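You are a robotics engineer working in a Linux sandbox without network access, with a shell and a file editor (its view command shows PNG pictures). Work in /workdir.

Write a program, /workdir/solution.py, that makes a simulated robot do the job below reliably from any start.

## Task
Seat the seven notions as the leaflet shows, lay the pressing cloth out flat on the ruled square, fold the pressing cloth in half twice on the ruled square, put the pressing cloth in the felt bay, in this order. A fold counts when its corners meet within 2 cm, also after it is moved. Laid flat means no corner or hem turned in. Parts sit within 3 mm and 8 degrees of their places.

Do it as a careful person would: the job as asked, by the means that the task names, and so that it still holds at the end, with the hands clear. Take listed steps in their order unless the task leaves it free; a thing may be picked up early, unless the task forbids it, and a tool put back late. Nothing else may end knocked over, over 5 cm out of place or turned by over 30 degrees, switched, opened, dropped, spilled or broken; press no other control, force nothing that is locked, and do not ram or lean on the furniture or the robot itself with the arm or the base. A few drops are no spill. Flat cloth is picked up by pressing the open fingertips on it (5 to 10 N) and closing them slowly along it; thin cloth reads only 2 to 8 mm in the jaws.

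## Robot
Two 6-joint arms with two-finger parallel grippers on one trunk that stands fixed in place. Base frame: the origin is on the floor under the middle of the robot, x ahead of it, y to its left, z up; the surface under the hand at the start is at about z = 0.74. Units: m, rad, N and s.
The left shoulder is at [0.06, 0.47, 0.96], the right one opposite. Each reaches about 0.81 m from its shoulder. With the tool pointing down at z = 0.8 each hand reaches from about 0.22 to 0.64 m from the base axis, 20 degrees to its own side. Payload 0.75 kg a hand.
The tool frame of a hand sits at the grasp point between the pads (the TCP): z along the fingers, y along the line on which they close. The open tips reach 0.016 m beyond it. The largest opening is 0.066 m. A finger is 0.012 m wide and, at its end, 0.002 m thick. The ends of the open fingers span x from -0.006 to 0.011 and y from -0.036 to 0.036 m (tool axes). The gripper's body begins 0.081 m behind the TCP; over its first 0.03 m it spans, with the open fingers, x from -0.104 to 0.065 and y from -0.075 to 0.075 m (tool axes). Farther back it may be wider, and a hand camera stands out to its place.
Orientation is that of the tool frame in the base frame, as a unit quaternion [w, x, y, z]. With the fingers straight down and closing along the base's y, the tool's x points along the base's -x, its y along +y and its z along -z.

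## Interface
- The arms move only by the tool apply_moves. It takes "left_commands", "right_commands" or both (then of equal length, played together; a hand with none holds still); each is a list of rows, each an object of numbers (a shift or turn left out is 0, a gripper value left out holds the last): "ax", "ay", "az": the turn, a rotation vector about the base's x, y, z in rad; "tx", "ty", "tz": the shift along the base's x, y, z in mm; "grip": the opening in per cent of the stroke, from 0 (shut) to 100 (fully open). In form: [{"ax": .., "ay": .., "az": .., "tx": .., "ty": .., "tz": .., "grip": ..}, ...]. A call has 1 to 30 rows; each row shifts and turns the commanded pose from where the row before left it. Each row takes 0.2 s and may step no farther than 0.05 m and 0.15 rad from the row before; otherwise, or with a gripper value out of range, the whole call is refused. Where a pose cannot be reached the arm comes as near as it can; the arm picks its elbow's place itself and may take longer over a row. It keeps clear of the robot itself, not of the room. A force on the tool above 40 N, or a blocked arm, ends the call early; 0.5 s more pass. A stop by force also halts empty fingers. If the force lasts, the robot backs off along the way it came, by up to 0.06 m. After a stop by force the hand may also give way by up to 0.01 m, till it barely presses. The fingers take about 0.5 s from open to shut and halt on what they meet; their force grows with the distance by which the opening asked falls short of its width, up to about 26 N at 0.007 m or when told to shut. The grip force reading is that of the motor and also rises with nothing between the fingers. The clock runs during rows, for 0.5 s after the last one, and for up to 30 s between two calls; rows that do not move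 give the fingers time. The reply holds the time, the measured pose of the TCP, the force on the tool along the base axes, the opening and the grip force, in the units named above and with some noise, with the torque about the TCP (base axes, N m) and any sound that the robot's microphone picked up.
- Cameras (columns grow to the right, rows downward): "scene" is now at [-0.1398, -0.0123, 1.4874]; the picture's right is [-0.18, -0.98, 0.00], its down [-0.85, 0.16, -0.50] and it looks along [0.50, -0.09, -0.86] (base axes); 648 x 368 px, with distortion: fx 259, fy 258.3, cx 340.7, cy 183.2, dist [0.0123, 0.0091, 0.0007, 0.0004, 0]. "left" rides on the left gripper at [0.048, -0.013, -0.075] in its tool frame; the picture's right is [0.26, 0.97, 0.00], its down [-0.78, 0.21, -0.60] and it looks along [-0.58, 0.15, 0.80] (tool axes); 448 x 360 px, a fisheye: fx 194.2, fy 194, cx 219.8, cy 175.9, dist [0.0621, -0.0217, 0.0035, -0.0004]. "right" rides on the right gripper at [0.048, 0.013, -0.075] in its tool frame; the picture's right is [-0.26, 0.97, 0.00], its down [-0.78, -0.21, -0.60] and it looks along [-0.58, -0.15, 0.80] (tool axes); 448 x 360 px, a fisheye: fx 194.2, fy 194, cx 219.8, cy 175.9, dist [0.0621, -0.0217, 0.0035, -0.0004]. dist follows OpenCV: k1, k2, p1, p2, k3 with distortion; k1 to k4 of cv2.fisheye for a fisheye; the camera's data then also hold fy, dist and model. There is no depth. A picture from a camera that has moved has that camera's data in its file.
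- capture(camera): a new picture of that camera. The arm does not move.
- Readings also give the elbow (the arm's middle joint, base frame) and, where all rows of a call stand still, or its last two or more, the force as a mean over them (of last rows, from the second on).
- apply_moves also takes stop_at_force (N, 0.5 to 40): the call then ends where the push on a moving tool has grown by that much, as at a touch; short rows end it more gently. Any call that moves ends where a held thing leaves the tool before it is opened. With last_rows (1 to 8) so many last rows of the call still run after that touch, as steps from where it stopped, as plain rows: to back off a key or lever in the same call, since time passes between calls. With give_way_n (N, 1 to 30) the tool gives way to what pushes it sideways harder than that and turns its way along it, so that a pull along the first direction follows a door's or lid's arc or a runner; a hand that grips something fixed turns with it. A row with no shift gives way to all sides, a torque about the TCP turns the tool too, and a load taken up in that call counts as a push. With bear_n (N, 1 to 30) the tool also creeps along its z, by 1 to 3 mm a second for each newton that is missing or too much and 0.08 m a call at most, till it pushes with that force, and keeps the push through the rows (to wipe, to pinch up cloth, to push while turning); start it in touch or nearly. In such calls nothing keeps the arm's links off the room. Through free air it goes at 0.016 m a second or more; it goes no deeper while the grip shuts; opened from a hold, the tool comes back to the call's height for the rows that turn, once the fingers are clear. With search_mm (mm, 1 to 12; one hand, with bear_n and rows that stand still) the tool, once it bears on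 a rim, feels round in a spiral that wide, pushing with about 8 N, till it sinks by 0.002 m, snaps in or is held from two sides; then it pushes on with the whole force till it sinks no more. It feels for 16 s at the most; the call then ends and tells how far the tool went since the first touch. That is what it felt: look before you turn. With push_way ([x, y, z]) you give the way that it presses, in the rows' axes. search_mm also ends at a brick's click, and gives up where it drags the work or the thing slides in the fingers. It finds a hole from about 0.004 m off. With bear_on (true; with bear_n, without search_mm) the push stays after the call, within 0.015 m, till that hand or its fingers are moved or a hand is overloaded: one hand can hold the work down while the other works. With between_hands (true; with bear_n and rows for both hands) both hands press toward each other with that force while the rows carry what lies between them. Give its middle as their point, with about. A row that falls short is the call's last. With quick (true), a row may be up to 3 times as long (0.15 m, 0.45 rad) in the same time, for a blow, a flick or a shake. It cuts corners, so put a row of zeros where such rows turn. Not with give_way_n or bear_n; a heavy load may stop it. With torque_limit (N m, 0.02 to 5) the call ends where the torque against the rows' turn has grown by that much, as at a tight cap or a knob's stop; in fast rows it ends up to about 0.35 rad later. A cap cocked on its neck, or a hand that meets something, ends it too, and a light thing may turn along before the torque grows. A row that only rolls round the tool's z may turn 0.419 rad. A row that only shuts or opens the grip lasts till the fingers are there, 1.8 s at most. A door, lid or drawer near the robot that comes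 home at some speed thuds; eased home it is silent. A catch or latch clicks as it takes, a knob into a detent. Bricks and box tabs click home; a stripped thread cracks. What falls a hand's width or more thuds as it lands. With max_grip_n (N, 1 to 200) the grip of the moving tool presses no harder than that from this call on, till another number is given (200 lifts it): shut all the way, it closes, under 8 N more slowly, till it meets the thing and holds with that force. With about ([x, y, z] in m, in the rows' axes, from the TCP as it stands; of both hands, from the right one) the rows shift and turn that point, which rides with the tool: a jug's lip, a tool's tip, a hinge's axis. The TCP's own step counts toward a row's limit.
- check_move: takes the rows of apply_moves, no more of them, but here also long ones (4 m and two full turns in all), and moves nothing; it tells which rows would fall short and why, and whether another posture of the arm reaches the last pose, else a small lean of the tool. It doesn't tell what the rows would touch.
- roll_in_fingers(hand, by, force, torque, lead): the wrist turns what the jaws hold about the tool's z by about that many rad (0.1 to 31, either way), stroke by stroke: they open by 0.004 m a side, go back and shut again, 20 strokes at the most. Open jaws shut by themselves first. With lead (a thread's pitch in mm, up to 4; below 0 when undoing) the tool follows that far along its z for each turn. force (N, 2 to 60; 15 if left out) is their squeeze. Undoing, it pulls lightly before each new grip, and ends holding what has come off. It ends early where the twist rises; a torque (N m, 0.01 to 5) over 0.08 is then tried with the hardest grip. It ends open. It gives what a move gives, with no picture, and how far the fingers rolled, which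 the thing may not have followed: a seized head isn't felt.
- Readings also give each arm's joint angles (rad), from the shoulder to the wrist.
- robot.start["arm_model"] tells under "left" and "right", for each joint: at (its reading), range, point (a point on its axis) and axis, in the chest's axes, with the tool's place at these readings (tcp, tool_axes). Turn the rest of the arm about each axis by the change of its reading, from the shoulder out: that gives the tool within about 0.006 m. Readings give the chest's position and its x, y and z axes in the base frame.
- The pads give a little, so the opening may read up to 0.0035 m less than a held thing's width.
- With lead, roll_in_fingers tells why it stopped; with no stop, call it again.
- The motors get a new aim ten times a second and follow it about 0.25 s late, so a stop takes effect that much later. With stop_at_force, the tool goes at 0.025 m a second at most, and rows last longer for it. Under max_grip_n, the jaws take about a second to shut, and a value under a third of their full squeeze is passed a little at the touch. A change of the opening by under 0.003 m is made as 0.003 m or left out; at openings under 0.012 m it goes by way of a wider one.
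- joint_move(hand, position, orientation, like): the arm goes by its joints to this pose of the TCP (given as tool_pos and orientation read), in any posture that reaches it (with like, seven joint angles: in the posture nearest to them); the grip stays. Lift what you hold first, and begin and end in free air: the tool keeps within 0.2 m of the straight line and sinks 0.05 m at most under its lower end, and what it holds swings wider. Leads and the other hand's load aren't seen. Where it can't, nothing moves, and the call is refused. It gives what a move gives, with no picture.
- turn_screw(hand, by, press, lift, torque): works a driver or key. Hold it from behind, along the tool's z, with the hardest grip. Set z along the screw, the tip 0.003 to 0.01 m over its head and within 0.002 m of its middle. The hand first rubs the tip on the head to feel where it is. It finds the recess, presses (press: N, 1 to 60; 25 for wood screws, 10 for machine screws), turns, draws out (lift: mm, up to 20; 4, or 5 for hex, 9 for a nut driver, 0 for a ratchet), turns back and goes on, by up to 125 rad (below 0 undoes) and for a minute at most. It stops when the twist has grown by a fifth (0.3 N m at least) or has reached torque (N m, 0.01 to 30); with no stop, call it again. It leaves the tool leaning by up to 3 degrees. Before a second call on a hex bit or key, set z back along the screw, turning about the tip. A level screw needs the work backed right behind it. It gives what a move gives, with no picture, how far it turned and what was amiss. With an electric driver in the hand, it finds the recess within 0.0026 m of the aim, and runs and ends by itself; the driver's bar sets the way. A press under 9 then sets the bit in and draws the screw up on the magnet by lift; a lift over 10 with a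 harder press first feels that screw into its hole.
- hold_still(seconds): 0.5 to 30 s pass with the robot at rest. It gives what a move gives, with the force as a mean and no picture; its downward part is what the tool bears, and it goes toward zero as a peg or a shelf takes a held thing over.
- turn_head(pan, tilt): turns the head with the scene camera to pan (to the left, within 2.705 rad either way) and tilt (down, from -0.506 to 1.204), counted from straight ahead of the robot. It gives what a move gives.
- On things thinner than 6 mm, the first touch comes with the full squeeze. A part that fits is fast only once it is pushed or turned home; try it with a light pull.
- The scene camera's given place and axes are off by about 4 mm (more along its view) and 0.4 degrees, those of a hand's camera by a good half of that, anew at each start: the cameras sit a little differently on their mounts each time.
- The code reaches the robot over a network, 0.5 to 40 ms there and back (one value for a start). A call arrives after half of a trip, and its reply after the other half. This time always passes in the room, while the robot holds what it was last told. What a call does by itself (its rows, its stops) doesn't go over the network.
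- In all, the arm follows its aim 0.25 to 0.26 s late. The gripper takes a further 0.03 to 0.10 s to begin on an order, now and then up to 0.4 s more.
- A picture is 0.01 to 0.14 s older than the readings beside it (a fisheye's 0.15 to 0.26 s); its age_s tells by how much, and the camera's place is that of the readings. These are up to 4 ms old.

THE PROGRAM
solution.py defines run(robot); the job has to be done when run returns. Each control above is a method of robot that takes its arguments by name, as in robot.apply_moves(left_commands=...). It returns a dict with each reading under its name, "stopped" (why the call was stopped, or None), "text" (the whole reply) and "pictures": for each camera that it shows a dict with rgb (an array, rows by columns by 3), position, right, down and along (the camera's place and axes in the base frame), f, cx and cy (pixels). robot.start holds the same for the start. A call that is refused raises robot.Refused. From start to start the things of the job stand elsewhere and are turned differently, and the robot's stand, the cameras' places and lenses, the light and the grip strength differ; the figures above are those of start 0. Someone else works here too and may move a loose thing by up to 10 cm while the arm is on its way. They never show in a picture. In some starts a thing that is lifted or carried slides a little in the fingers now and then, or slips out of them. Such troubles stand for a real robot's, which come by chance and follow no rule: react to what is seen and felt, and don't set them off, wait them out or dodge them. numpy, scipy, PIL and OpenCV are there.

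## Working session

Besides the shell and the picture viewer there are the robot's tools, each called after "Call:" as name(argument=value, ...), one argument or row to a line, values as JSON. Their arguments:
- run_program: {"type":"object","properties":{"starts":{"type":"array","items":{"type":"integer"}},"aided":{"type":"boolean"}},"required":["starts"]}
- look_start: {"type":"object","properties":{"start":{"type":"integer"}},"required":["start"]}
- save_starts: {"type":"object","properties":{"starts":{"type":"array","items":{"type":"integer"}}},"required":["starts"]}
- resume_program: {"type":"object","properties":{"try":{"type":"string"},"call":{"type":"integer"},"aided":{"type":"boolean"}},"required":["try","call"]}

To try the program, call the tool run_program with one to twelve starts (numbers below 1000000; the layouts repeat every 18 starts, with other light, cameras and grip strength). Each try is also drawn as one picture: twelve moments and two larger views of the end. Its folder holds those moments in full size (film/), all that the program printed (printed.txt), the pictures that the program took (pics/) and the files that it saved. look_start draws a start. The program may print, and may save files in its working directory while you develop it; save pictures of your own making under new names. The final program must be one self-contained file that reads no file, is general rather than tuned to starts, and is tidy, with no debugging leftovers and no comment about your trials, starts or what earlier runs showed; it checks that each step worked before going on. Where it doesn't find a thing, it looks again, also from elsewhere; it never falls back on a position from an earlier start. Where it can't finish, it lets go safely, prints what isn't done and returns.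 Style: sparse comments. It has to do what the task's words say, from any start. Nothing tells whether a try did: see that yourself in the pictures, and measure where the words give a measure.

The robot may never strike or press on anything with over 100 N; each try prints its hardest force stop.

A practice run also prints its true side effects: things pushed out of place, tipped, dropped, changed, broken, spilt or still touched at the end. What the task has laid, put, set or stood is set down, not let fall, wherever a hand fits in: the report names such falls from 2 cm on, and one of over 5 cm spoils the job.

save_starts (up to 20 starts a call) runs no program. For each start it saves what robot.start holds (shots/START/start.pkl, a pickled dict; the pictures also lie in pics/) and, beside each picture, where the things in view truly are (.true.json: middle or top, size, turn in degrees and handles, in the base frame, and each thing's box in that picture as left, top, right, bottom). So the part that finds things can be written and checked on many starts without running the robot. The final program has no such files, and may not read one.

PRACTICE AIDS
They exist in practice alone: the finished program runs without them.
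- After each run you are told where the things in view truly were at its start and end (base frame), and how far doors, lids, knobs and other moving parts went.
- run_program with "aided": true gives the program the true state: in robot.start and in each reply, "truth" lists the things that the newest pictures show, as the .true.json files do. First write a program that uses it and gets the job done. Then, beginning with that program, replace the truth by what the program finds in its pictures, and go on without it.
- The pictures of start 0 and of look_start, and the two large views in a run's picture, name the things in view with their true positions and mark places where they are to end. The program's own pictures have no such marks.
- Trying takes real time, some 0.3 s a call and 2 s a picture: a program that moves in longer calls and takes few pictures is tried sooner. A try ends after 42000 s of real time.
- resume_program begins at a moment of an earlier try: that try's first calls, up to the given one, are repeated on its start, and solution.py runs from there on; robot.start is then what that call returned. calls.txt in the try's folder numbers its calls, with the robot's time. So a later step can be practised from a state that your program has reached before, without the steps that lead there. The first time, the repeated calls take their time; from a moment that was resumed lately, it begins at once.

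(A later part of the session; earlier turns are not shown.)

Call:
run_program(
  starts=[39,40,44,45,50,48,43,51,49,47,52,37],
  aided=true,
)

```text
start 39: the program ran to its end; ended at 253 s after 130 calls; force stops 0; side effects: none; picture: runs/182_start39/film.png
truly, at the start (base frame, m): blue cotton reel middle [0.334, 0.115, 0.764], turned -46.0 degrees; red cotton reel middle [0.315, 0.236, 0.764], turned -20.0 degrees; black cotton reel middle [0.345, 0.179, 0.764], turned -22.0 degrees; tailors thimble middle [0.392, 0.263, 0.755], turned -48.0 degrees; round tape measure middle [0.455, 0.065, 0.751], turned -150.0 degrees; little pincushion middle [0.266, 0.125, 0.763], turned 104.0 degrees; chalk pen middle [0.252, 0.062, 0.776], turned -48.0 degrees; pressing cloth middle [0.52, 0.241, 0.756], its own corners [[0.473, 0.346, 0.741], [0.46, 0.2, 0.74], [0.578, 0.187, 0.741], [0.589, 0.336, 0.741]], 30% lying open; ruled square top [0.4, -0.18, 0.74], turned -90.0 degrees; felt bay top [0.475, -0.515, 0.748], turned -90.0 degrees; pink notions tray middle [0.312, 0.165, 0.746], turned -90.0 degrees; leaflet middle [0.701, -0.163, 0.873], turned -93.0 degrees
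truly, at the end (base frame, m): blue cotton reel middle [0.334, 0.115, 0.764], turned -46.0 degrees; red cotton reel middle [0.315, 0.236, 0.764], turned -20.0 degrees; black cotton reel middle [0.345, 0.179, 0.764], turned -22.0 degrees; round tape measure middle [0.438, 0.028, 0.751], turned 170.0 degrees; little pincushion middle [0.266, 0.125, 0.763], turned 104.0 degrees; chalk pen middle [0.252, 0.062, 0.776], turned -48.0 degrees; pressing cloth middle [0.406, -0.204, 0.742], its own corners [[0.559, -0.051, 0.742], [0.268, -0.056, 0.755], [0.259, -0.349, 0.741], [0.554, -0.345, 0.741]], 98% lying open; ruled square top [0.4, -0.18, 0.74], turned -90.0 degrees; felt bay top [0.475, -0.515, 0.748], turned -90.0 degrees; pink notions tray middle [0.312, 0.165, 0.746], turned -90.0 degrees; wooden fitting tray middle [0.41, -0.515, 0.758], turned -90.0 degrees; leaflet middle [0.701, -0.163, 0.873], turned -93.0 degrees
39 seated 0.3 | 130 flat 0.98

start 40: the program ran to its end; ended at 227 s after 121 calls; force stops 0; side effects: none; picture: runs/182_start40/film.png
truly, at the start (base frame, m): blue cotton reel middle [0.434, 0.161, 0.764], turned 82.0 degrees; red cotton reel middle [0.382, 0.104, 0.764], turned 111.0 degrees; black cotton reel middle [0.446, 0.226, 0.764], turned 150.0 degrees; tailors thimble middle [0.295, 0.111, 0.755], turned 57.0 degrees; round tape measure middle [0.352, 0.318, 0.755], turned 94.0 degrees; little pincushion middle [0.322, 0.226, 0.763], turned 37.0 degrees; chalk pen middle [0.349, 0.177, 0.776], turned -177.0 degrees; pressing cloth middle [0.57, 0.291, 0.756], its own corners [[0.523, 0.396, 0.741], [0.51, 0.25, 0.74], [0.628, 0.237, 0.741], [0.639, 0.386, 0.741]], 30% lying open; ruled square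 top [0.45, -0.13, 0.74], turned -90.0 degrees; felt bay top [0.525, -0.465, 0.748], turned -90.0 degrees; pink notions tray middle [0.375, 0.215, 0.746], turned -90.0 degrees
truly, at the end (base frame, m): blue cotton reel middle [0.434, 0.161, 0.764], turned 82.0 degrees; red cotton reel middle [0.382, 0.104, 0.764], turned 111.0 degrees; black cotton reel middle [0.446, 0.226, 0.764], turned 150.0 degrees; tailors thimble middle [0.295, 0.111, 0.755], turned 57.0 degrees; round tape measure middle [0.352, 0.318, 0.755], turned 94.0 degrees; little pincushion middle [0.322, 0.226, 0.763], turned 37.0 degrees; chalk pen middle [0.349, 0.177, 0.776], turned -177.0 degrees; pressing cloth middle [0.439, -0.143, 0.741], its own corners [[0.602, -0.001, 0.753], [0.308, 0.017, 0.754], [0.282, -0.278, 0.741], [0.581, -0.295, 0.741]], 100% lying open; ruled square top [0.45, -0.13, 0.74], turned -90.0 degrees; felt bay top [0.525, -0.465, 0.748], turned -90.0 degrees; pink notions tray middle [0.375, 0.215, 0.746], turned -90.0 degrees; wooden fitting tray middle [0.46, -0.465, 0.758], turned -90.0 degrees
35 seated 0.3 | 121 flat 1.0

start 44: the program ran to its end; ended at 241 s after 128 calls; force stops 0; side effects: none; picture: runs/182_start44/film.png
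truly, at the start (base frame, m): blue cotton reel middle [0.348, 0.258, 0.764], turned 149.0 degrees; red cotton reel middle [0.293, 0.188, 0.764], turned -59.0 degrees; black cotton reel middle [0.379, 0.058, 0.764], turned 38.0 degrees; tailors thimble middle [0.23, 0.088, 0.755], turned 109.0 degrees; round tape measure middle [0.383, 0.192, 0.755], turned -9.0 degrees; little pincushion middle [0.337, 0.126, 0.763], turned 24.0 degrees; chalk pen middle [0.23, 0.179, 0.776], turned 42.0 degrees; pressing cloth middle [0.52, 0.241, 0.756], its own corners [[0.473, 0.346, 0.741], [0.46, 0.2, 0.74], [0.578, 0.187, 0.741], [0.589, 0.336, 0.741]], 30% lying open; ruled square top [0.4, -0.18, 0.74], turned -90.0 degrees; felt bay top [0.475, -0.515, 0.748], turned -90.0 degrees; pink notions tray middle [0.312, 0.165, 0.746], turned -94.0 degrees; leaflet middle [0.74, -0.183, 0.873], turned -93.0 degrees
truly, at the end (base frame, m): blue cotton reel middle [0.348, 0.258, 0.764], turned 149.0 degrees; red cotton reel middle [0.293, 0.188, 0.764], turned -59.0 degrees; black cotton reel middle [0.379, 0.058, 0.764], turned 38.0 degrees; tailors thimble middle [0.23, 0.088, 0.755], turned 109.0 degrees; round tape measure middle [0.383, 0.192, 0.755], turned -9.0 degrees; little pincushion middle [0.337, 0.126, 0.763], turned 24.0 degrees; chalk pen middle [0.23, 0.179, 0.776], turned 42.0 degrees; pressing cloth middle [0.409, -0.203, 0.741], its own corners [[0.564, -0.051, 0.749], [0.269, -0.055, 0.754], [0.263, -0.35, 0.741], [0.554, -0.345, 0.741]], 99% lying open; ruled square top [0.4, -0.18, 0.74], turned -90.0 degrees; felt bay top [0.475, -0.515, 0.748], turned -90.0 degrees; pink notions tray middle [0.312, 0.165, 0.746], turned -94.0 degrees; wooden fitting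 tray middle [0.41, -0.515, 0.758], turned -90.0 degrees
35 seated 0.3 | 128 flat 0.99

start 45: the program ran to its end; ended at 242 s after 130 calls; force stops 0; side effects: none; picture: runs/182_start45/film.png
truly, at the start (base frame, m): blue cotton reel middle [0.303, 0.128, 0.764], turned -158.0 degrees; red cotton reel middle [0.288, 0.179, 0.764], turned -172.0 degrees; black cotton reel middle [0.456, 0.111, 0.76], turned 163.0 degrees; tailors thimble middle [0.356, 0.145, 0.755], turned -172.0 degrees; round tape measure middle [0.292, 0.275, 0.755], turned 129.0 degrees; little pincushion middle [0.381, 0.22, 0.763], turned 144.0 degrees; chalk pen middle [0.242, 0.127, 0.776], turned -17.0 degrees; pressing cloth middle [0.52, 0.291, 0.756], its own corners [[0.473, 0.396, 0.741], [0.46, 0.25, 0.74], [0.578, 0.237, 0.741], [0.589, 0.386, 0.741]], 30% lying open; ruled square top [0.4, -0.13, 0.74], turned -90.0 degrees; felt bay top [0.475, -0.465, 0.748], turned -90.0 degrees; pink notions tray middle [0.31, 0.209, 0.746], turned -92.0 degrees; leaflet middle [0.715, -0.148, 0.873], turned -90.0 degrees; wooden fitting tray middle [0.41, -0.465, 0.758], turned -90.0 degrees
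truly, at the end (base frame, m): blue cotton reel middle [0.303, 0.128, 0.764], turned -158.0 degrees; red cotton reel middle [0.288, 0.179, 0.764], turned -172.0 degrees; black cotton reel middle [0.43, 0.074, 0.76], turned 73.0 degrees; tailors thimble middle [0.356, 0.145, 0.755], turned -172.0 degrees; round tape measure middle [0.292, 0.275, 0.755], turned 129.0 degrees; little pincushion middle [0.381, 0.22, 0.763], turned 144.0 degrees; chalk pen middle [0.242, 0.127, 0.776], turned -17.0 degrees; pressing cloth middle [0.408, -0.135, 0.741], its own corners [[0.567, 0.0, 0.754], [0.278, 0.024, 0.754], [0.252, -0.269, 0.741], [0.549, -0.286, 0.741]], 99% lying open; ruled square top [0.4, -0.13, 0.74], turned -90.0 degrees; felt bay top [0.475, -0.465, 0.748], turned -90.0 degrees; pink notions tray middle [0.31, 0.209, 0.746], turned -92.0 degrees; wooden fitting tray middle [0.41, -0.465, 0.758], turned -90.0 degrees
35 seated 0.3 | 130 flat 0.99

start 50: the program ran to its end; ended at 241 s after 133 calls; force stops 0; side effects: none; picture: runs/182_start50/film.png
truly, at the start (base frame, m): blue cotton reel middle [0.342, 0.06, 0.764], turned -137.0 degrees; red cotton reel middle [0.307, 0.25, 0.764], turned -177.0 degrees; black cotton reel middle [0.238, 0.152, 0.764], turned 111.0 degrees; tailors thimble middle [0.436, 0.11, 0.751], turned 168.0 degrees; round tape measure middle [0.253, 0.268, 0.755], turned 0.0 degrees; little pincushion middle [0.327, 0.124, 0.763], turned 93.0 degrees; chalk pen middle [0.319, 0.181, 0.776], turned 94.0 degrees; pressing cloth middle [0.52, 0.241, 0.756], its own corners [[0.473, 0.346, 0.741], [0.46, 0.2, 0.74], [0.578, 0.187, 0.741], [0.589, 0.336, 0.741]], 30% lying open; ruled square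 top [0.4, -0.18, 0.74], turned -90.0 degrees; felt bay top [0.475, -0.515, 0.748], turned -90.0 degrees; pink notions tray middle [0.313, 0.165, 0.746], turned -93.0 degrees; patched orange t-shirt middle [0.756, 0.221, 0.778], its own corners (two of the hem, then the upper outer ends) [[0.786, 0.198, 0.745], [0.728, 0.209, 0.745], [0.661, 0.188, 0.745], [0.806, 0.264, 0.745]], the middle of its top edge [0.721, 0.225, 0.804], 17% lying open; mending basket middle [0.745, 0.215, 0.767], turned -90.0 degrees
truly, at the end (base frame, m): blue cotton reel middle [0.342, 0.06, 0.764], turned -137.0 degrees; red cotton reel middle [0.307, 0.25, 0.764], turned -177.0 degrees; black cotton reel middle [0.238, 0.152, 0.764], turned 111.0 degrees; tailors thimble middle [0.417, 0.095, 0.751], turned 143.0 degrees; round tape measure middle [0.253, 0.268, 0.755], turned 0.0 degrees; little pincushion middle [0.327, 0.124, 0.763], turned 93.0 degrees; chalk pen middle [0.319, 0.181, 0.776], turned 94.0 degrees; pressing cloth middle [0.403, -0.186, 0.741], its own corners [[0.56, -0.038, 0.75], [0.264, -0.034, 0.756], [0.253, -0.325, 0.741], [0.55, -0.334, 0.742]], 99% lying open; ruled square top [0.4, -0.18, 0.74], turned -90.0 degrees; felt bay top [0.475, -0.515, 0.748], turned -90.0 degrees; pink notions tray middle [0.313, 0.165, 0.746], turned -93.0 degrees; wooden fitting tray middle [0.41, -0.515, 0.758], turned -90.0 degrees
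36 seated 0.3 | 133 flat 0.99

start 48: the program ran to its end; ended at 266 s after 141 calls; force stops 0; side effects: none; picture: runs/182_start48/film.png
truly, at the start (base frame, m): blue cotton reel middle [0.375, 0.069, 0.764], turned -90.0 degrees; red cotton reel middle [0.365, 0.268, 0.764], turned -70.0 degrees; black cotton reel middle [0.375, 0.197, 0.764], turned -90.0 degrees; tailors thimble middle [0.325, 0.063, 0.755], turned -112.0 degrees; round tape measure middle [0.258, 0.258, 0.755], turned -13.0 degrees; little pincushion middle [0.294, 0.141, 0.763], turned 36.0 degrees; chalk pen middle [0.43, 0.063, 0.772], turned 117.0 degrees; pressing cloth middle [0.52, 0.241, 0.756], its own corners [[0.473, 0.346, 0.741], [0.46, 0.2, 0.74], [0.578, 0.187, 0.741], [0.589, 0.336, 0.741]], 30% lying open; ruled square top [0.4, -0.18, 0.74], turned -90.0 degrees; felt bay top [0.475, -0.515, 0.748], turned -90.0 degrees; pink notions tray middle [0.325, 0.165, 0.746], turned -90.0 degrees; patched orange t-shirt middle [0.756, 0.221, 0.778], its own corners (two of the hem, then the upper outer ends) [[0.786, 0.198, 0.745], [0.728, 0.209, 0.745], [0.661, 0.188, 0.745], [0.806, 0.264, 0.745]], the middle of its top edge [0.721, 0.225, 0.804], 17% lying open; mending basket middle [0.745, 0.215, 0.767], turned -90.0 degrees
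truly, at the end (base frame, m): blue cotton reel middle [0.375, 0.069, 0.764], turned -90.0 degrees; red cotton reel middle [0.365, 0.268, 0.764], turned -70.0 degrees; black cotton reel middle [0.375, 0.197, 0.764], turned -90.0 degrees; tailors thimble middle [0.325, 0.063, 0.755], turned -112.0 degrees; round tape measure middle [0.258, 0.258, 0.755], turned -14.0 degrees; little pincushion middle [0.294, 0.141, 0.763], turned 36.0 degrees; chalk pen middle [0.428, 0.056, 0.772], turned 108.0 degrees; pressing cloth middle [0.403, -0.186, 0.741], its own corners [[0.562, -0.049, 0.753], [0.271, -0.027, 0.755], [0.248, -0.321, 0.741], [0.544, -0.337, 0.741]], 100% lying open; ruled square top [0.4, -0.18, 0.74], turned -90.0 degrees; felt bay top [0.475, -0.515, 0.748], turned -90.0 degrees; pink notions tray middle [0.325, 0.165, 0.746], turned -90.0 degrees; wooden fitting tray middle [0.41, -0.515, 0.758], turned -90.0 degrees
33 seated 0.3 | 141 flat 1.0

start 43: the program ran to its end; ended at 253 s after 135 calls; force stops 0; side effects: none; picture: runs/182_start43/film.png
truly, at the start (base frame, m): blue cotton reel middle [0.395, 0.175, 0.764], turned -127.0 degrees; red cotton reel middle [0.454, 0.154, 0.76], turned 123.0 degrees; black cotton reel middle [0.283, 0.157, 0.764], turned -37.0 degrees; tailors thimble middle [0.269, 0.211, 0.755], turned -139.0 degrees; round tape measure middle [0.269, 0.373, 0.755], turned -46.0 degrees; little pincushion middle [0.379, 0.358, 0.763], turned 43.0 degrees; chalk pen middle [0.339, 0.217, 0.776], turned 12.0 degrees; pressing cloth middle [0.52, 0.341, 0.756], its own corners [[0.473, 0.446, 0.741], [0.46, 0.3, 0.74], [0.578, 0.287, 0.741], [0.589, 0.436, 0.741]], 30% lying open; ruled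 square top [0.4, -0.08, 0.74], turned -90.0 degrees; felt bay top [0.475, -0.415, 0.748], turned -90.0 degrees; pink notions tray middle [0.325, 0.265, 0.746], turned -90.0 degrees; wooden fitting tray middle [0.41, -0.415, 0.758], turned -90.0 degrees; leaflet middle [0.746, -0.087, 0.873], turned -104.0 degrees
truly, at the end (base frame, m): blue cotton reel middle [0.395, 0.175, 0.764], turned -127.0 degrees; red cotton reel middle [0.436, 0.135, 0.76], turned 79.0 degrees; black cotton reel middle [0.283, 0.157, 0.764], turned -37.0 degrees; tailors thimble middle [0.269, 0.211, 0.755], turned -139.0 degrees; round tape measure middle [0.269, 0.373, 0.755], turned -47.0 degrees; little pincushion middle [0.379, 0.358, 0.763], turned 42.0 degrees; chalk pen middle [0.339, 0.217, 0.776], turned 12.0 degrees; pressing cloth middle [0.41, -0.095, 0.741], its own corners [[0.565, 0.052, 0.744], [0.272, 0.059, 0.755], [0.261, -0.234, 0.741], [0.559, -0.241, 0.741]], 99% lying open; ruled square top [0.4, -0.08, 0.74], turned -90.0 degrees; felt bay top [0.475, -0.415, 0.748], turned -90.0 degrees; pink notions tray middle [0.325, 0.265, 0.746], turned -90.0 degrees; wooden fitting tray middle [0.41, -0.415, 0.758], turned -90.0 degrees
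32 seated 0.3 | 135 flat 0.99

start 51: the program ran to its end; ended at 230 s after 126 calls; force stops 0; side effects: none; picture: runs/182_start51/film.png
truly, at the start (base frame, m): blue cotton reel middle [0.278, 0.15, 0.764], turned 31.0 degrees; red cotton reel middle [0.398, 0.274, 0.764], turned 117.0 degrees; black cotton reel middle [0.455, 0.068, 0.76], turned 137.0 degrees; tailors thimble middle [0.401, 0.071, 0.755], turned 141.0 degrees; round tape measure middle [0.256, 0.274, 0.755], turned 7.0 degrees; little pincushion middle [0.371, 0.196, 0.763], turned 99.0 degrees; chalk pen middle [0.309, 0.085, 0.776], turned -94.0 degrees; pressing cloth middle [0.52, 0.241, 0.756], its own corners [[0.473, 0.346, 0.741], [0.46, 0.2, 0.74], [0.578, 0.187, 0.741], [0.589, 0.336, 0.741]], 30% lying open; ruled square top [0.4, -0.18, 0.74], turned -90.0 degrees; felt bay top [0.475, -0.515, 0.748], turned -90.0 degrees; pink notions tray middle [0.325, 0.165, 0.746], turned -90.0 degrees; leaflet middle [0.726, -0.188, 0.873], turned -89.0 degrees
truly, at the end (base frame, m): blue cotton reel middle [0.278, 0.15, 0.764], turned 31.0 degrees; black cotton reel middle [0.435, 0.033, 0.76], turned 66.0 degrees; tailors thimble middle [0.4, 0.071, 0.755], turned 141.0 degrees; round tape measure middle [0.256, 0.274, 0.755], turned 6.0 degrees; little pincushion middle [0.371, 0.196, 0.763], turned 99.0 degrees; chalk pen middle [0.308, 0.085, 0.776], turned -94.0 degrees; pressing cloth middle [0.407, -0.19, 0.742], its own corners [[0.563, -0.036, 0.746], [0.274, -0.052, 0.757], [0.26, -0.337, 0.741], [0.552, -0.31, 0.741]], 97% lying open; ruled square top [0.4, -0.18, 0.74], turned -90.0 degrees; felt bay top [0.475, -0.515, 0.748], turned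 -90.0 degrees; pink notions tray middle [0.324, 0.165, 0.746], turned -90.0 degrees; wooden fitting tray middle [0.41, -0.515, 0.758], turned -90.0 degrees
32 seated 0.3 | 126 flat 0.97

start 49: the program ran to its end; ended at 235 s after 123 calls; force stops 0; side effects: none; picture: runs/182_start49/film.png
truly, at the start (base frame, m): blue cotton reel middle [0.455, 0.136, 0.76], turned -50.0 degrees; red cotton reel middle [0.359, 0.211, 0.764], turned 135.0 degrees; black cotton reel middle [0.364, 0.159, 0.764], turned -175.0 degrees; tailors thimble middle [0.312, 0.133, 0.755], turned -170.0 degrees; round tape measure middle [0.29, 0.281, 0.755], turned -139.0 degrees; little pincushion middle [0.243, 0.2, 0.763], turned 153.0 degrees; chalk pen middle [0.231, 0.13, 0.776], turned -21.0 degrees; pressing cloth middle [0.519, 0.291, 0.756], its own corners [[0.473, 0.396, 0.741], [0.46, 0.25, 0.74], [0.578, 0.237, 0.741], [0.589, 0.386, 0.741]], 30% lying open; ruled square top [0.4, -0.13, 0.74], turned -90.0 degrees; felt bay top [0.475, -0.465, 0.748], turned -90.0 degrees; pink notions tray middle [0.309, 0.204, 0.746], turned -87.0 degrees; leaflet middle [0.713, -0.093, 0.873], turned -88.0 degrees
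truly, at the end (base frame, m): blue cotton reel middle [0.434, 0.102, 0.76], turned -117.0 degrees; red cotton reel middle [0.359, 0.211, 0.764], turned 135.0 degrees; black cotton reel middle [0.364, 0.159, 0.764], turned -175.0 degrees; tailors thimble middle [0.312, 0.133, 0.755], turned -170.0 degrees; round tape measure middle [0.29, 0.281, 0.755], turned -139.0 degrees; little pincushion middle [0.243, 0.2, 0.763], turned 153.0 degrees; chalk pen middle [0.231, 0.13, 0.776], turned -21.0 degrees; pressing cloth middle [0.41, -0.134, 0.742], its own corners [[0.556, 0.028, 0.741], [0.272, 0.009, 0.755], [0.269, -0.286, 0.741], [0.549, -0.269, 0.741]], 97% lying open; ruled square top [0.4, -0.13, 0.74], turned -90.0 degrees; felt bay top [0.475, -0.465, 0.748], turned -90.0 degrees; pink notions tray middle [0.309, 0.204, 0.746], turned -87.0 degrees; wooden fitting tray middle [0.41, -0.465, 0.758], turned -90.0 degrees; leaflet middle [0.713, -0.093, 0.873], turned -88.0 degrees
37 seated 0.3 | 123 flat 0.97

start 47: the program ran to its end; ended at 231 s after 121 calls; force stops 0; side effects: none; picture: runs/182_start47/film.png
truly, at the start (base frame, m): blue cotton reel middle [0.467, 0.17, 0.764], turned -87.0 degrees; red cotton reel middle [0.444, 0.345, 0.764], turned 172.0 degrees; black cotton reel middle [0.424, 0.226, 0.764], turned -81.0 degrees; tailors thimble middle [0.491, 0.253, 0.755], turned -68.0 degrees; round tape measure middle [0.346, 0.371, 0.755], turned 33.0 degrees; little pincushion middle [0.397, 0.175, 0.763], turned 92.0 degrees; chalk pen middle [0.521, 0.198, 0.772], turned 148.0 degrees; pressing cloth middle [0.619, 0.341, 0.756], its own corners [[0.573, 0.446, 0.741], [0.56, 0.3, 0.74], [0.677, 0.287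, 0.741], [0.689, 0.436, 0.741]], 30% lying open; ruled square top [0.5, -0.08, 0.74], turned -90.0 degrees; felt bay top [0.575, -0.415, 0.748], turned -90.0 degrees; pink notions tray middle [0.412, 0.264, 0.746], turned -87.0 degrees
truly, at the end (base frame, m): blue cotton reel middle [0.467, 0.17, 0.764], turned -87.0 degrees; red cotton reel middle [0.444, 0.345, 0.764], turned 172.0 degrees; black cotton reel middle [0.424, 0.226, 0.764], turned -81.0 degrees; tailors thimble middle [0.491, 0.253, 0.755], turned -68.0 degrees; round tape measure middle [0.346, 0.371, 0.755], turned 33.0 degrees; little pincushion middle [0.397, 0.175, 0.763], turned 92.0 degrees; chalk pen middle [0.519, 0.196, 0.772], turned 144.0 degrees; pressing cloth middle [0.488, -0.101, 0.741], its own corners [[0.65, 0.045, 0.747], [0.357, 0.057, 0.755], [0.334, -0.239, 0.741], [0.631, -0.252, 0.741]], 99% lying open; ruled square top [0.5, -0.08, 0.74], turned -90.0 degrees; felt bay top [0.575, -0.415, 0.748], turned -90.0 degrees; pink notions tray middle [0.412, 0.264, 0.746], turned -87.0 degrees; wooden fitting tray middle [0.51, -0.415, 0.758], turned -90.0 degrees
33 seated 0.3 | 121 flat 0.99

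start 52: the program ran to its end; ended at 246 s after 127 calls; force stops 0; side effects: none; picture: runs/182_start52/film.png
truly, at the start (base frame, m): blue cotton reel middle [0.319, 0.243, 0.764], turned -175.0 degrees; red cotton reel middle [0.39, 0.304, 0.764], turned -32.0 degrees; black cotton reel middle [0.325, 0.3, 0.764], turned -154.0 degrees; tailors thimble middle [0.263, 0.108, 0.755], turned -133.0 degrees; round tape measure middle [0.259, 0.304, 0.755], turned 174.0 degrees; little pincushion middle [0.331, 0.128, 0.763], turned 88.0 degrees; chalk pen middle [0.237, 0.204, 0.776], turned -127.0 degrees; pressing cloth middle [0.519, 0.291, 0.756], its own corners [[0.473, 0.396, 0.741], [0.46, 0.25, 0.74], [0.578, 0.237, 0.741], [0.589, 0.386, 0.741]], 30% lying open; ruled square top [0.4, -0.13, 0.74], turned -90.0 degrees; felt bay top [0.475, -0.465, 0.748], turned -90.0 degrees; pink notions tray middle [0.321, 0.198, 0.746], turned -87.0 degrees; leaflet middle [0.738, -0.116, 0.873], turned -82.0 degrees
truly, at the end (base frame, m): blue cotton reel middle [0.319, 0.243, 0.764], turned -175.0 degrees; red cotton reel middle [0.39, 0.304, 0.764], turned -32.0 degrees; black cotton reel middle [0.325, 0.3, 0.764], turned -154.0 degrees; tailors thimble middle [0.263, 0.108, 0.755], turned -133.0 degrees; round tape measure middle [0.259, 0.304, 0.755], turned 174.0 degrees; little pincushion middle [0.331, 0.128, 0.763], turned 88.0 degrees; chalk pen middle [0.237, 0.204, 0.776], turned -127.0 degrees; pressing cloth middle [0.402, -0.149, 0.741], its own corners [[0.563, -0.003, 0.747], [0.268, 0.006, 0.755], [0.249, -0.287, 0.741], [0.548, -0.297, 0.741]], 100% lying open; ruled square top [0.4, -0.13, 0.74], turned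 -90.0 degrees; felt bay top [0.475, -0.465, 0.748], turned -90.0 degrees; pink notions tray middle [0.321, 0.198, 0.746], turned -87.0 degrees; wooden fitting tray middle [0.41, -0.465, 0.758], turned -90.0 degrees
34 seated 0.3 | 127 flat 1.0

start 37: the program ran to its end; ended at 232 s after 125 calls; force stops 0; side effects: none; picture: runs/182_start37/film.png
truly, at the start (base frame, m): blue cotton reel middle [0.292, 0.122, 0.764], turned 109.0 degrees; red cotton reel middle [0.392, 0.318, 0.764], turned -97.0 degrees; black cotton reel middle [0.354, 0.274, 0.764], turned 96.0 degrees; tailors thimble middle [0.338, 0.137, 0.755], turned -102.0 degrees; round tape measure middle [0.301, 0.314, 0.755], turned -97.0 degrees; little pincushion middle [0.29, 0.23, 0.763], turned -97.0 degrees; chalk pen middle [0.244, 0.203, 0.776], turned -31.0 degrees; pressing cloth middle [0.52, 0.291, 0.756], its own corners [[0.473, 0.396, 0.741], [0.46, 0.25, 0.74], [0.578, 0.237, 0.741], [0.589, 0.386, 0.741]], 30% lying open; ruled square top [0.4, -0.13, 0.74], turned -90.0 degrees; felt bay top [0.475, -0.465, 0.748], turned -90.0 degrees; pink notions tray middle [0.33, 0.23, 0.746], turned -97.0 degrees
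truly, at the end (base frame, m): blue cotton reel middle [0.292, 0.122, 0.764], turned 109.0 degrees; red cotton reel middle [0.392, 0.318, 0.764], turned -97.0 degrees; black cotton reel middle [0.354, 0.274, 0.764], turned 96.0 degrees; tailors thimble middle [0.338, 0.137, 0.755], turned -102.0 degrees; round tape measure middle [0.301, 0.314, 0.755], turned -97.0 degrees; little pincushion middle [0.29, 0.23, 0.763], turned -97.0 degrees; chalk pen middle [0.244, 0.203, 0.776], turned -31.0 degrees; pressing cloth middle [0.408, -0.145, 0.742], its own corners [[0.564, 0.003, 0.744], [0.274, 0.007, 0.756], [0.258, -0.286, 0.741], [0.548, -0.265, 0.741]], 99% lying open; ruled square top [0.4, -0.13, 0.74], turned -90.0 degrees; felt bay top [0.475, -0.465, 0.748], turned -90.0 degrees; pink notions tray middle [0.33, 0.23, 0.746], turned -97.0 degrees; wooden fitting tray middle [0.41, -0.465, 0.758], turned -90.0 degrees; leaflet middle [0.694, -0.098, 0.873], turned -96.0 degrees; folded blue t-shirt middle [0.705, -0.52, 0.771], turned -89.0 degrees
34 seated 0.3 | 125 flat 0.99
```

```bash
cd /workdir; cat > t_flat.py <<'E'
import re,glob,sys,numpy as np
f=lambda a:str(np.round(a).astype(int).tolist()).replace(' ','')
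n=lambda v:np.linalg.norm(v[...,:2],axis=-1)
for d in sorted(glob.glob(f'runs/{sys.argv[1]}_*')):
    L=open(d+'/log.txt').read().split('\n'); acts=''
    for i,l in enumerate(L):
        m=re.match(r'\d+ (sweep_out|draw_out|square_up True|close_look \(.*?\], (.*?)\)|stretch\w*)',l)
        if m: acts+=' '+(m[2].replace(', ','/') if m[2] else m[1][:2])
        if re.match(r'== call \d+ t \S+ flat',l) and '[[' in L[i+1]:
            F=np.array(eval(L[i+1].split(' top')[0])); print(d[5:8],d[14:],l.split()[2],f(n(F-np.roll(F,-1,0))),'diag',f(n(F[:2]-F[2:])),'z',f(F[:,2]),'top',L[i+1].split('top')[1].split()[0],acts); acts=''
E
python3 t_flat.py 182; python3 t_fl.py 182 12 | cut -c1-60; cat st.py
```

```text
182 37 125 [290,293,291,268] diag [421,386] z [4,16,1,1] top 16  18/323 sw 7/80
182 39 130 [291,293,295,294] diag [423,407] z [2,15,1,1] top 15  17/181 sw 8/84
182 40 121 [295,296,299,295] diag [423,415] z [13,14,1,1] top 14  20/229 sw 9/87
182 43 135 [293,293,298,293] diag [417,415] z [4,15,1,1] top 15  20/283 sw 13/151 sw 10/131
182 44 128 [295,295,291,294] diag [424,407] z [9,14,1,1] top 14  17/214 sw 8/84
182 45 130 [290,294,297,287] diag [414,412] z [14,14,1,1] top 14  15/130 sw 8/42
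182 47 121 [293,297,297,298] diag [425,413] z [7,15,1,1] top 15  19/371 sw 9/65
182 48 141 [292,295,296,289] diag [415,413] z [13,15,1,1] top 15  17/193 sw 22/283 sw 11/134
182 49 123 [285,295,281,297] diag [425,392] z [1,15,1,1] top 15  17/269 sw 7/92
182 50 133 [296,291,297,296] diag [420,414] z [10,16,1,2] top 16  19/140 sw 10/108
182 51 126 [289,285,293,274] diag [427,379] z [6,17,1,1] top 17  17/250 sw 11/121
182 52 127 [295,294,299,294] diag [423,413] z [7,15,1,1] top 15  18/264 sw 9/108
182_start37 [13,7,21] [0,25,16]
182_start39 [12,-10,21] [4,-1,15]
182_start40 [16,-16,22] [5,1,14]
182_start43 [14,-15,21] [9,-3,17] [5,0,15]
182_start44 [4,-13,22] [-4,1,14]
182_start45 [11,-2,19] [8,7,14]
182_start47 [15,-18,23] [4,-1,15]
182_start48 [15,-15,22] [15,-4,22] [5,6,15]
182_start49 [11,-14,22] [-4,-2,15]
182_start50 [17,-11,22] [1,-5,16]
182_start51 [18,-6,22] [3,11,17]
182_start52 [15,-16,22] [4,-1,15]
from dev import *
# st.py RUN[,RUN..] tagprefix cols px : top views of the kept scene pictures with that tag, true corners marked
ims=[]; px=int(sys.argv[4]) if len(sys.argv)>4 else 200
for r in sys.argv[1].split(','):
    r,*calls=r.split(':')
    for v in views(r):
        if v.fisheye or not v.tag.startswith(sys.argv[2]) or (calls and str(v.call) not in calls[0].split('+')): continue
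        plan=Plan(v.mat.p[0]+np.array([-0.24,0.24]),v.mat.p[1]+np.array([-0.24,0.24]),0.48/px,TABLE+0.003)
        im=np.ascontiguousarray(np.clip(plan.draw(v),0,255).astype(np.uint8))
        if 'pressing cloth' in v.truth:
            C=np.array(v.truth['pressing cloth']['own_corners'])+v.mat.p-v.truth['ruled square']['top']
            for k,c in enumerate(plan.index(C)): cv2.circle(im,tuple(int(x) for x in c.round()),3,[(255,0,0),(255,160,0)][k%2],1)
        ims.append(label(np.ascontiguousarray(im[::-1,::-1]),f'{r[-3:]} {v.call}'))
show('a',montage(ims,int(sys.argv[3]),1.0))
```

```bash
cd /workdir; python3 st.py 182_start37:125,182_start49:123,182_start51:126,182_start39:130 state 4 330
```

```text
Traceback (most recent call last):
  File "/workdir/st.py", line 14, in <module>
    show('a',montage(ims,int(sys.argv[3]),1.0))
             ~~~~~~~^^^^^^^^^^^^^^^^^^^^^^^^^^
  File "/workdir/mont.py", line 3, in montage
    h=max(i.shape[0] for i in ims); w=max(i.shape[1] for i in ims)
ValueError: max() iterable argument is empty
```

View /workdir/view/a.png

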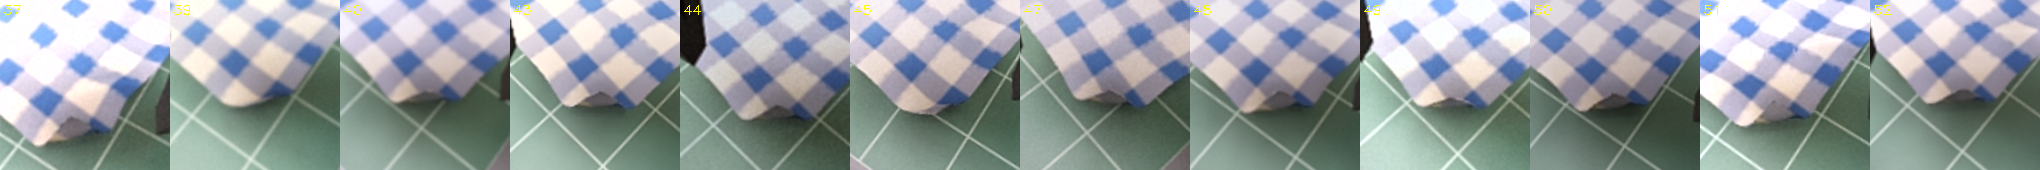

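```bash
cd /workdir; cat > st2.py <<'E'
from dev import *
# st2.py RUN[,RUN..] cols px : last scene picture of each run
ims=[]; px=int(sys.argv[3])
for r in sys.argv[1].split(','):
    r,*k=r.split(':')
    V=[v for v in views(r) if not v.fisheye]
    for v in [V[int(i)] for i in (k[0].split('+') if k else [-1])]:
        plan=Plan(v.mat.p[0]+np.array([-0.2,0.2]),v.mat.p[1]+np.array([-0.21,0.19]),0.4/px,TABLE+0.003)
        im=np.ascontiguousarray(np.clip(plan.draw(v)*0.9,0,255).astype(np.uint8))
        if 'pressing cloth' in v.truth:
            C=np.array(v.truth['pressing cloth']['own_corners'])+v.mat.p-v.truth['ruled square']['top']
            for k,c in enumerate(plan.index(C)): cv2.circle(im,tuple(int(x) for x in c.round()),3,[(255,0,0),(255,160,0)][k%2],1)
        ims.append(label(np.ascontiguousarray(im[::-1,::-1]),f'{r[-3:]} {v.call}'))
show('a',montage(ims,int(sys.argv[2]),1.0))
E
python3 st2.py 182_start37,182_start49,182_start51,182_start39 4 380
```

```text
(no output)
```

View /workdir/view/a.png

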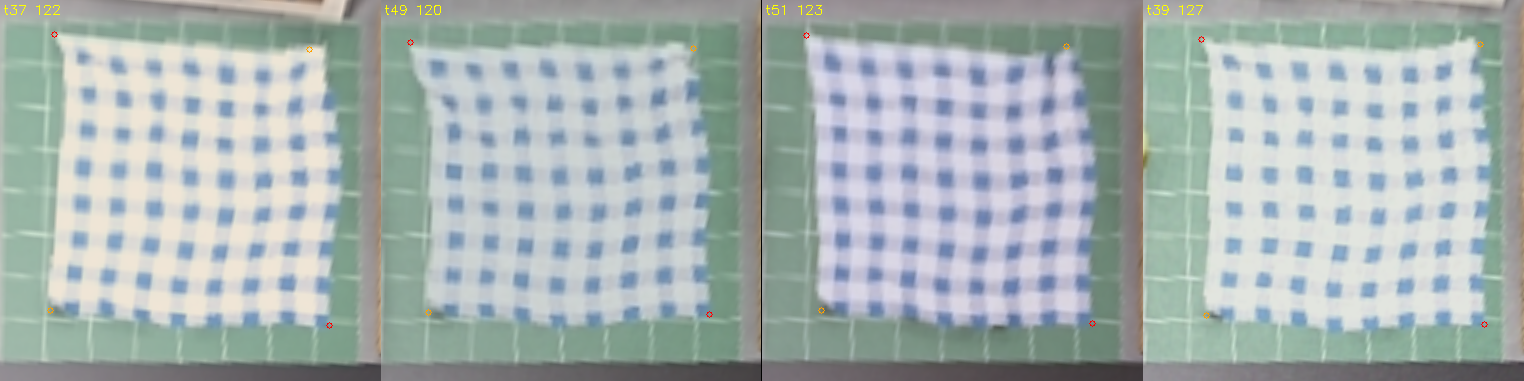

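```bash
cd /workdir; python3 - <<'E'
p='src/g_cloth.py'; s=open(p).read()
s=s.replace('''def smooth(rig):''','''def stretch(rig, cloth):
    """Draws the ends of the shorter diagonal apart; False if the cloth lies square already."""
    corners = cloth.sheet()
    ends = min((corners[::2], corners[::-2]), key=lambda ends: length(ends[0].p - ends[1].p))
    span = ends[0].p - ends[1].p
    slack = np.sqrt(2) * CLOTH - length(span)
    if slack < 0.016:
        return False
    draw_along(rig, {arm: [fingertip(arm, at_height(end.p + arm.side * unit(span) * (out - 0.032), TABLE))
                           for out in np.linspace(0, slack / 2 + 0.008, 12)] for arm, end in zip(rig.arms, ends)})
    return True


def smooth(rig):''')
s=s.replace("""    swept, slides = np.zeros(4), 0
""","""    swept, tries = np.zeros(4), {square_up: 3, stretch: 3}
""")
s=s.replace("""        if slides < 3 and square_up(rig, cloth):
            slides += 1
            continue
""","""        step = next((step for step in tries if tries[step] and step(rig, cloth)), None)
        if step:
            tries[step] -= 1
            continue
""")
open(p,'w').write(s)
p='e70.py'; s=open(p).read()
s=s.replace("'sweep_out draw_out","'stretch sweep_out draw_out")
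s=s.replace("wrap_fn('survey',lambda r,*a:LAST.update(cloth=r))","wrap_fn('survey',lambda r,*a:LAST.update(cloth=r))\ndef diags(r,rig,c):\n    C=c.sheet(); T=corners_mm() if 'pressing cloth' in SPY.truth else np.zeros((4,3)); print('   diags seen',[round(1e3*length(C[a].p-C[b].p)) for a,b in((3,1),(0,2))],'true',length((T[:2]-T[2:])[:,:2]).round(),length((T-np.roll(T,-1,0))[:,:2]).round())\nwrap_fn('stretch',diags)")
open(p,'w').write(s)
E
python3 - <<'E'
import re,glob,numpy as np
for d in sorted(glob.glob('/workdir/runs/182_*')):
    l=[x for x in open(d+'/log.txt') if 'area' in x][-1]; C=np.array([c[0] for c in eval(l[l.index('[(['):])]); print(d[-2:],np.linalg.norm(C[[3,0]]-C[[1,2]],axis=1).round(),l.split('[')[0])
E
./p.sh e70.py 182_start51 'Q=dict(first=1,last=1)'
```

```text
37 [405. 404.]     area 0.952 1.0 7 
39 [407. 405.]     area 0.948 1.0 9 
40 [416. 425.]     area 0.995 1.0 8 
43 [402. 416.]     area 0.951 1.0 8 
44 [410. 412.]     area 0.979 1.0 8 
45 [412. 421.]     area 0.981 0.98 9 
47 [407. 415.]     area 0.969 1.0 8 
48 [410. 425.]     area 0.989 0.99 9 
49 [405. 399.]     area 0.936 1.0 10 
50 [414. 422.]     area 0.994 1.0 9 
51 [429. 390.]     area 0.961 1.0 10 
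52 [406. 418.]     area 0.977 1.0 7 
```

Call:
resume_program(
  try="182_start51",
  call=126,
  aided=true,
)

```text
start 51: the program ran to its end; ended at 404 s after 91 calls; force stops 0; side effects: none; picture: runs/183_start51/film.png
truly, at the start (base frame, m): blue cotton reel middle [0.278, 0.15, 0.764], turned 31.0 degrees; red cotton reel middle [0.398, 0.274, 0.764], turned 117.0 degrees; black cotton reel middle [0.455, 0.068, 0.76], turned 137.0 degrees; tailors thimble middle [0.401, 0.071, 0.755], turned 141.0 degrees; round tape measure middle [0.256, 0.274, 0.755], turned 7.0 degrees; little pincushion middle [0.371, 0.196, 0.763], turned 99.0 degrees; chalk pen middle [0.309, 0.085, 0.776], turned -94.0 degrees; pressing cloth middle [0.52, 0.241, 0.756], its own corners [[0.473, 0.346, 0.741], [0.46, 0.2, 0.74], [0.578, 0.187, 0.741], [0.589, 0.336, 0.741]], 30% lying open; ruled square top [0.4, -0.18, 0.74], turned -90.0 degrees; felt bay top [0.475, -0.515, 0.748], turned -90.0 degrees; pink notions tray middle [0.325, 0.165, 0.746], turned -90.0 degrees; leaflet middle [0.726, -0.188, 0.873], turned -89.0 degrees
truly, at the end (base frame, m): blue cotton reel middle [0.278, 0.15, 0.764], turned 31.0 degrees; red cotton reel middle [0.398, 0.274, 0.764], turned 116.0 degrees; black cotton reel middle [0.435, 0.033, 0.76], turned 66.0 degrees; tailors thimble middle [0.4, 0.071, 0.755], turned 141.0 degrees; round tape measure middle [0.256, 0.274, 0.755], turned 6.0 degrees; little pincushion middle [0.371, 0.196, 0.763], turned 99.0 degrees; chalk pen middle [0.308, 0.085, 0.776], turned -94.0 degrees; pressing cloth middle [0.411, -0.189, 0.742], its own corners [[0.54, -0.036, 0.746], [0.256, -0.05, 0.752], [0.283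, -0.328, 0.741], [0.564, -0.309, 0.741]], 90% lying open; ruled square top [0.4, -0.18, 0.74], turned -90.0 degrees; felt bay top [0.475, -0.515, 0.748], turned -90.0 degrees; pink notions tray middle [0.324, 0.165, 0.746], turned -90.0 degrees; wooden fitting tray middle [0.41, -0.515, 0.758], turned -90.0 degrees
state at 229.6 229.6
4 square_up False [66.0, 0.0]
   diags seen [429, 390] true [395. 397.] [281. 281. 287. 271.]
13 stretch True [0.0, 0.0]
16 square_up False [0.0, 0.0]
   diags seen [388, 414] true [428. 366.] [288. 280. 286. 273.]
25 stretch True [0.0, 0.0]
28 square_up False [0.0, 0.0]
   diags seen [433, 370] true [386. 397.] [282. 275. 283. 268.]
37 stretch True [0.0, 0.0]
47 square_up True [0.0, 0.0]
50 square_up False [0.0, 0.0]
53 close_look ([-143, 141], 13, 132) [66.0, 0.0]
66 sweep_out None [13.0, 0.0]
69 square_up False [13.0, 0.0]
72 close_look ([-145, 140], 13, 137) [66.0, 0.0]
85 sweep_out None [13.0, 0.0]
88 square_up False [13.0, 0.0]
91 close_look ([-147, 137], 11, 113) [66.0, 0.0]
== call 91 t 403.5 flat
    [[140, 144, 6], [-144, 130, 12], [-117, -148, 1], [164, -129, 1]] top 14 []
    area 0.889 1.0 12 [([-150, 136], 12), ([-118, -145], 0), ([157, -145], 1), ([139, 143], 0)]
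```

```bash
cd /workdir; for s in 37 49 51 39 45 48; do echo "-- $s"; grep -A3 "choose_pair" runs/182_start$s/log.txt | grep -v choose| cut -c1-140; grep "release_cloth\|square_up True" runs/182_start$s/log.txt | cut -c1-100; done
```

```text
-- 37
   [call 64 stop] stopped in row 3 (right hand): the held thing left the tool; the commanded pose is now the measured one []
   [call 66 stop] stopped in row 3 (right hand): the held thing left the tool; the commanded pose is now the measured one []
   [call 68 stop] stopped in row 2 (right hand): the held thing left the tool; the commanded pose is now the measured one []
91 release_cloth None [0.0, 0.0]
-- 49
70 pinch right [114.  86.   1.] yaw 34 lean 11 drift [ 6. -2. 22.] w 0.0016 True
81 pinch left [ -9. 174.   0.] yaw -91 lean 0 drift [ 1.  1. 17.] w 0.0019 True
81 take_two_corners True [1.9, 1.6]
89 release_cloth None [0.0, 0.0]
-- 51
73 pinch right [ 98. -23.   0.] yaw 10 lean 0 drift [ 2. -3. 17.] w 0.0014 True
85 pinch left [  8. 133.   2.] yaw -101 lean 19 drift [ 1.  4. 16.] w 0.0017 True
85 take_two_corners True [1.7, 1.6]
93 release_cloth None [0.0, 0.0]
-- 39
80 pinch right [109.  66.   0.] yaw 36 lean 4 drift [-2. -4. 15.] w 0.0016 True
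90 pinch left [-25. 159.   0.] yaw -88 lean 4 drift [-2.  3. 10.] w 0.0016 True
90 take_two_corners True [1.6, 1.6]
98 release_cloth None [0.0, 0.0]
-- 45
75 pinch right [113.  67.   1.] yaw 29 lean 8 drift [-2.  2. 14.] w 0.0018 True
   [call 85 stop] stopped in row 4 (left hand): the held thing left the tool; the commanded pose is now the measured one []
88 pinch left [ -1. 175.   0.] yaw -97 lean 0 drift [-1.  3. 14.] w 0.0018 True
96 release_cloth None [0.0, 0.0]
-- 48
74 pinch right [130.   8.   1.] yaw 16 lean 11 drift [-2.  3. 15.] w 0.0016 True
86 pinch left [-17. 173.   0.] yaw -92 lean 0 drift [ 1.  0. 17.] w 0.0016 True
86 take_two_corners True [1.6, 1.6]
94 release_cloth None [0.0, 0.0]
```

```bash
cd /workdir; grep "lay_out" runs/182_start{37,49,51}/log.txt; cat > e83.py <<'E'
def st(tag,cams=''):
    keep('state '+tag,_scene(RIG)); T=1e3*RIG.mat.local(own(RIG)); n=lambda v:length(v[...,:2]).round()
    for a in RIG.arms:
        if a.name[0] in cams: keep('held '+tag,RIG.look(a),spot=tip_of(a))
    BRIEF.append(f"{SPY.n} {tag} {T.round().astype(int).tolist()} sides {n(T-np.roll(T,-1,0))} diag {n(T[:2]-T[2:])} tips {[mm(tip_of(a)) for a in RIG.arms]}")
def body(robot):
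    rig,L,R=resume(robot); way=1; st('laid','lr')
    ahead, left = way * rig.mat.R[:, 0], rig.mat.R[:, 1]
    spots = {arm: at_height(tip_of(arm), TABLE) - Q['back'] * ahead-Q['in_']*arm.side*left for arm in rig.arms}
    release_cloth(rig, rig.arms, 0.01 * ahead); st('released','lr')
    paths = {arm: [fingertip(arm, spot + t * (Q['out'] * arm.side * left+Q.get('fw',0)*ahead)) for t in np.linspace(0, 1, 7)] for arm, spot in spots.items()}
    rig.move({arm: path[0].shifted(UP * 0.045) for arm, path in paths.items()})
    starts={a:p[0] for a,p in paths.items()}
    press(rig, starts, dict.fromkeys(starts, 0.0)); st('pressed','lr'); rig.play(paths, loads=6.0); st('spread','lr'); lift(rig,L,R); st('end','lr')
E
cat tr2.py; ./p.sh e83.py 182_start51 'Q=dict(back=0.012,in_=0,out=0.016)'
```

```text
runs/182_start37/log.txt:88 lay_out True [1.4, 1.4]
runs/182_start49/log.txt:86 lay_out True [2.1, 1.6]
runs/182_start51/log.txt:90 lay_out True [1.4, 1.4]
from dev import *
ims=[]; S=float(sys.argv[4])
for r in sys.argv[1].split(','):
    for v in views(r):
        if re.search(sys.argv[2],v.tag):
            im=cv2.resize(upright(v)[40:330,79:369],None,fx=S,fy=S,interpolation=cv2.INTER_CUBIC) if v.fisheye else zoom(v,tpos(v,'pressing cloth'),0.15,round(290*S))[0]
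            ims.append(label(im,r+' '+v.tag))
show('a',montage(ims,int(sys.argv[3]),1.0))
```

Call:
resume_program(
  try="182_start51",
  call=90,
  aided=true,
)

```text
start 51: the program ran to its end; ended at 194 s after 38 calls; force stops 0; side effects: none; picture: runs/184_start51/film.png
truly, at the start (base frame, m): blue cotton reel middle [0.278, 0.15, 0.764], turned 31.0 degrees; red cotton reel middle [0.398, 0.274, 0.764], turned 117.0 degrees; black cotton reel middle [0.455, 0.068, 0.76], turned 137.0 degrees; tailors thimble middle [0.401, 0.071, 0.755], turned 141.0 degrees; round tape measure middle [0.256, 0.274, 0.755], turned 7.0 degrees; little pincushion middle [0.371, 0.196, 0.763], turned 99.0 degrees; chalk pen middle [0.309, 0.085, 0.776], turned -94.0 degrees; pressing cloth middle [0.52, 0.241, 0.756], its own corners [[0.473, 0.346, 0.741], [0.46, 0.2, 0.74], [0.578, 0.187, 0.741], [0.589, 0.336, 0.741]], 30% lying open; ruled square top [0.4, -0.18, 0.74], turned -90.0 degrees; felt bay top [0.475, -0.515, 0.748], turned -90.0 degrees; pink notions tray middle [0.325, 0.165, 0.746], turned -90.0 degrees; leaflet middle [0.726, -0.188, 0.873], turned -89.0 degrees
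truly, at the end (base frame, m): blue cotton reel middle [0.278, 0.15, 0.764], turned 31.0 degrees; red cotton reel middle [0.398, 0.274, 0.764], turned 116.0 degrees; black cotton reel middle [0.435, 0.033, 0.76], turned 66.0 degrees; tailors thimble middle [0.401, 0.071, 0.755], turned 141.0 degrees; round tape measure middle [0.256, 0.274, 0.755], turned 6.0 degrees; little pincushion middle [0.371, 0.196, 0.763], turned 99.0 degrees; chalk pen middle [0.308, 0.085, 0.776], turned -94.0 degrees; pressing cloth middle [0.41, -0.188, 0.742], its own corners [[0.565, -0.034, 0.745], [0.29, -0.069, 0.762], [0.264, -0.337, 0.741], [0.558, -0.308, 0.741]], 96% lying open; ruled square top [0.4, -0.18, 0.74], turned -90.0 degrees; felt bay top [0.475, -0.515, 0.748], turned -90.0 degrees; leaflet middle [0.726, -0.188, 0.873], turned -89.0 degrees; wooden fitting tray middle [0.41, -0.515, 0.758], turned -90.0 degrees; pink notions tray middle [0.324, 0.165, 0.746], turned -90.0 degrees; folded blue t-shirt middle [0.705, -0.57, 0.771], turned -89.0 degrees; folded blue t-shirt middle [0.715, -0.566, 0.75], turned -91.0 degrees; mending basket middle [0.745, 0.215, 0.767], turned -90.0 degrees
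6 laid [[149, 136, 22], [-110, 108, 22], [-141, -164, 1], [147, -128, 4]] sides [261. 273. 290. 264.] diag [417. 349.] tips [[148, 121, 16], [145, -125, 2]]
14 released [[156, 134, 14], [-110, 109, 22], [-141, -164, 1], [142, -120, 0]] sides [268. 274. 286. 255.] diag [421. 340.] tips [[165, 129, 48], [168, -127, 57]]
26 pressed [[156, 135, 9], [-110, 109, 22], [-141, -164, 1], [146, -123, 0]] sides [268. 274. 290. 258.] diag [421. 345.] tips [[137, 121, 6], [135, -124, 1]]
32 spread [[162, 150, 2], [-111, 111, 22], [-135, -158, 1], [145, -145, 0]] sides [277. 269. 280. 296.] diag [428. 362.] tips [[141, 142, 6], [134, -145, 1]]
38 end [[164, 147, 5], [-110, 111, 22], [-135, -158, 1], [159, -127, 1]] sides [277. 269. 295. 274.] diag [427. 359.] tips [[145, 139, 49], [136, -143, 50]]
```

```bash
cd /workdir; python3 tr2.py 184_start51 held 10 0.68
```

```text
(no output)
```

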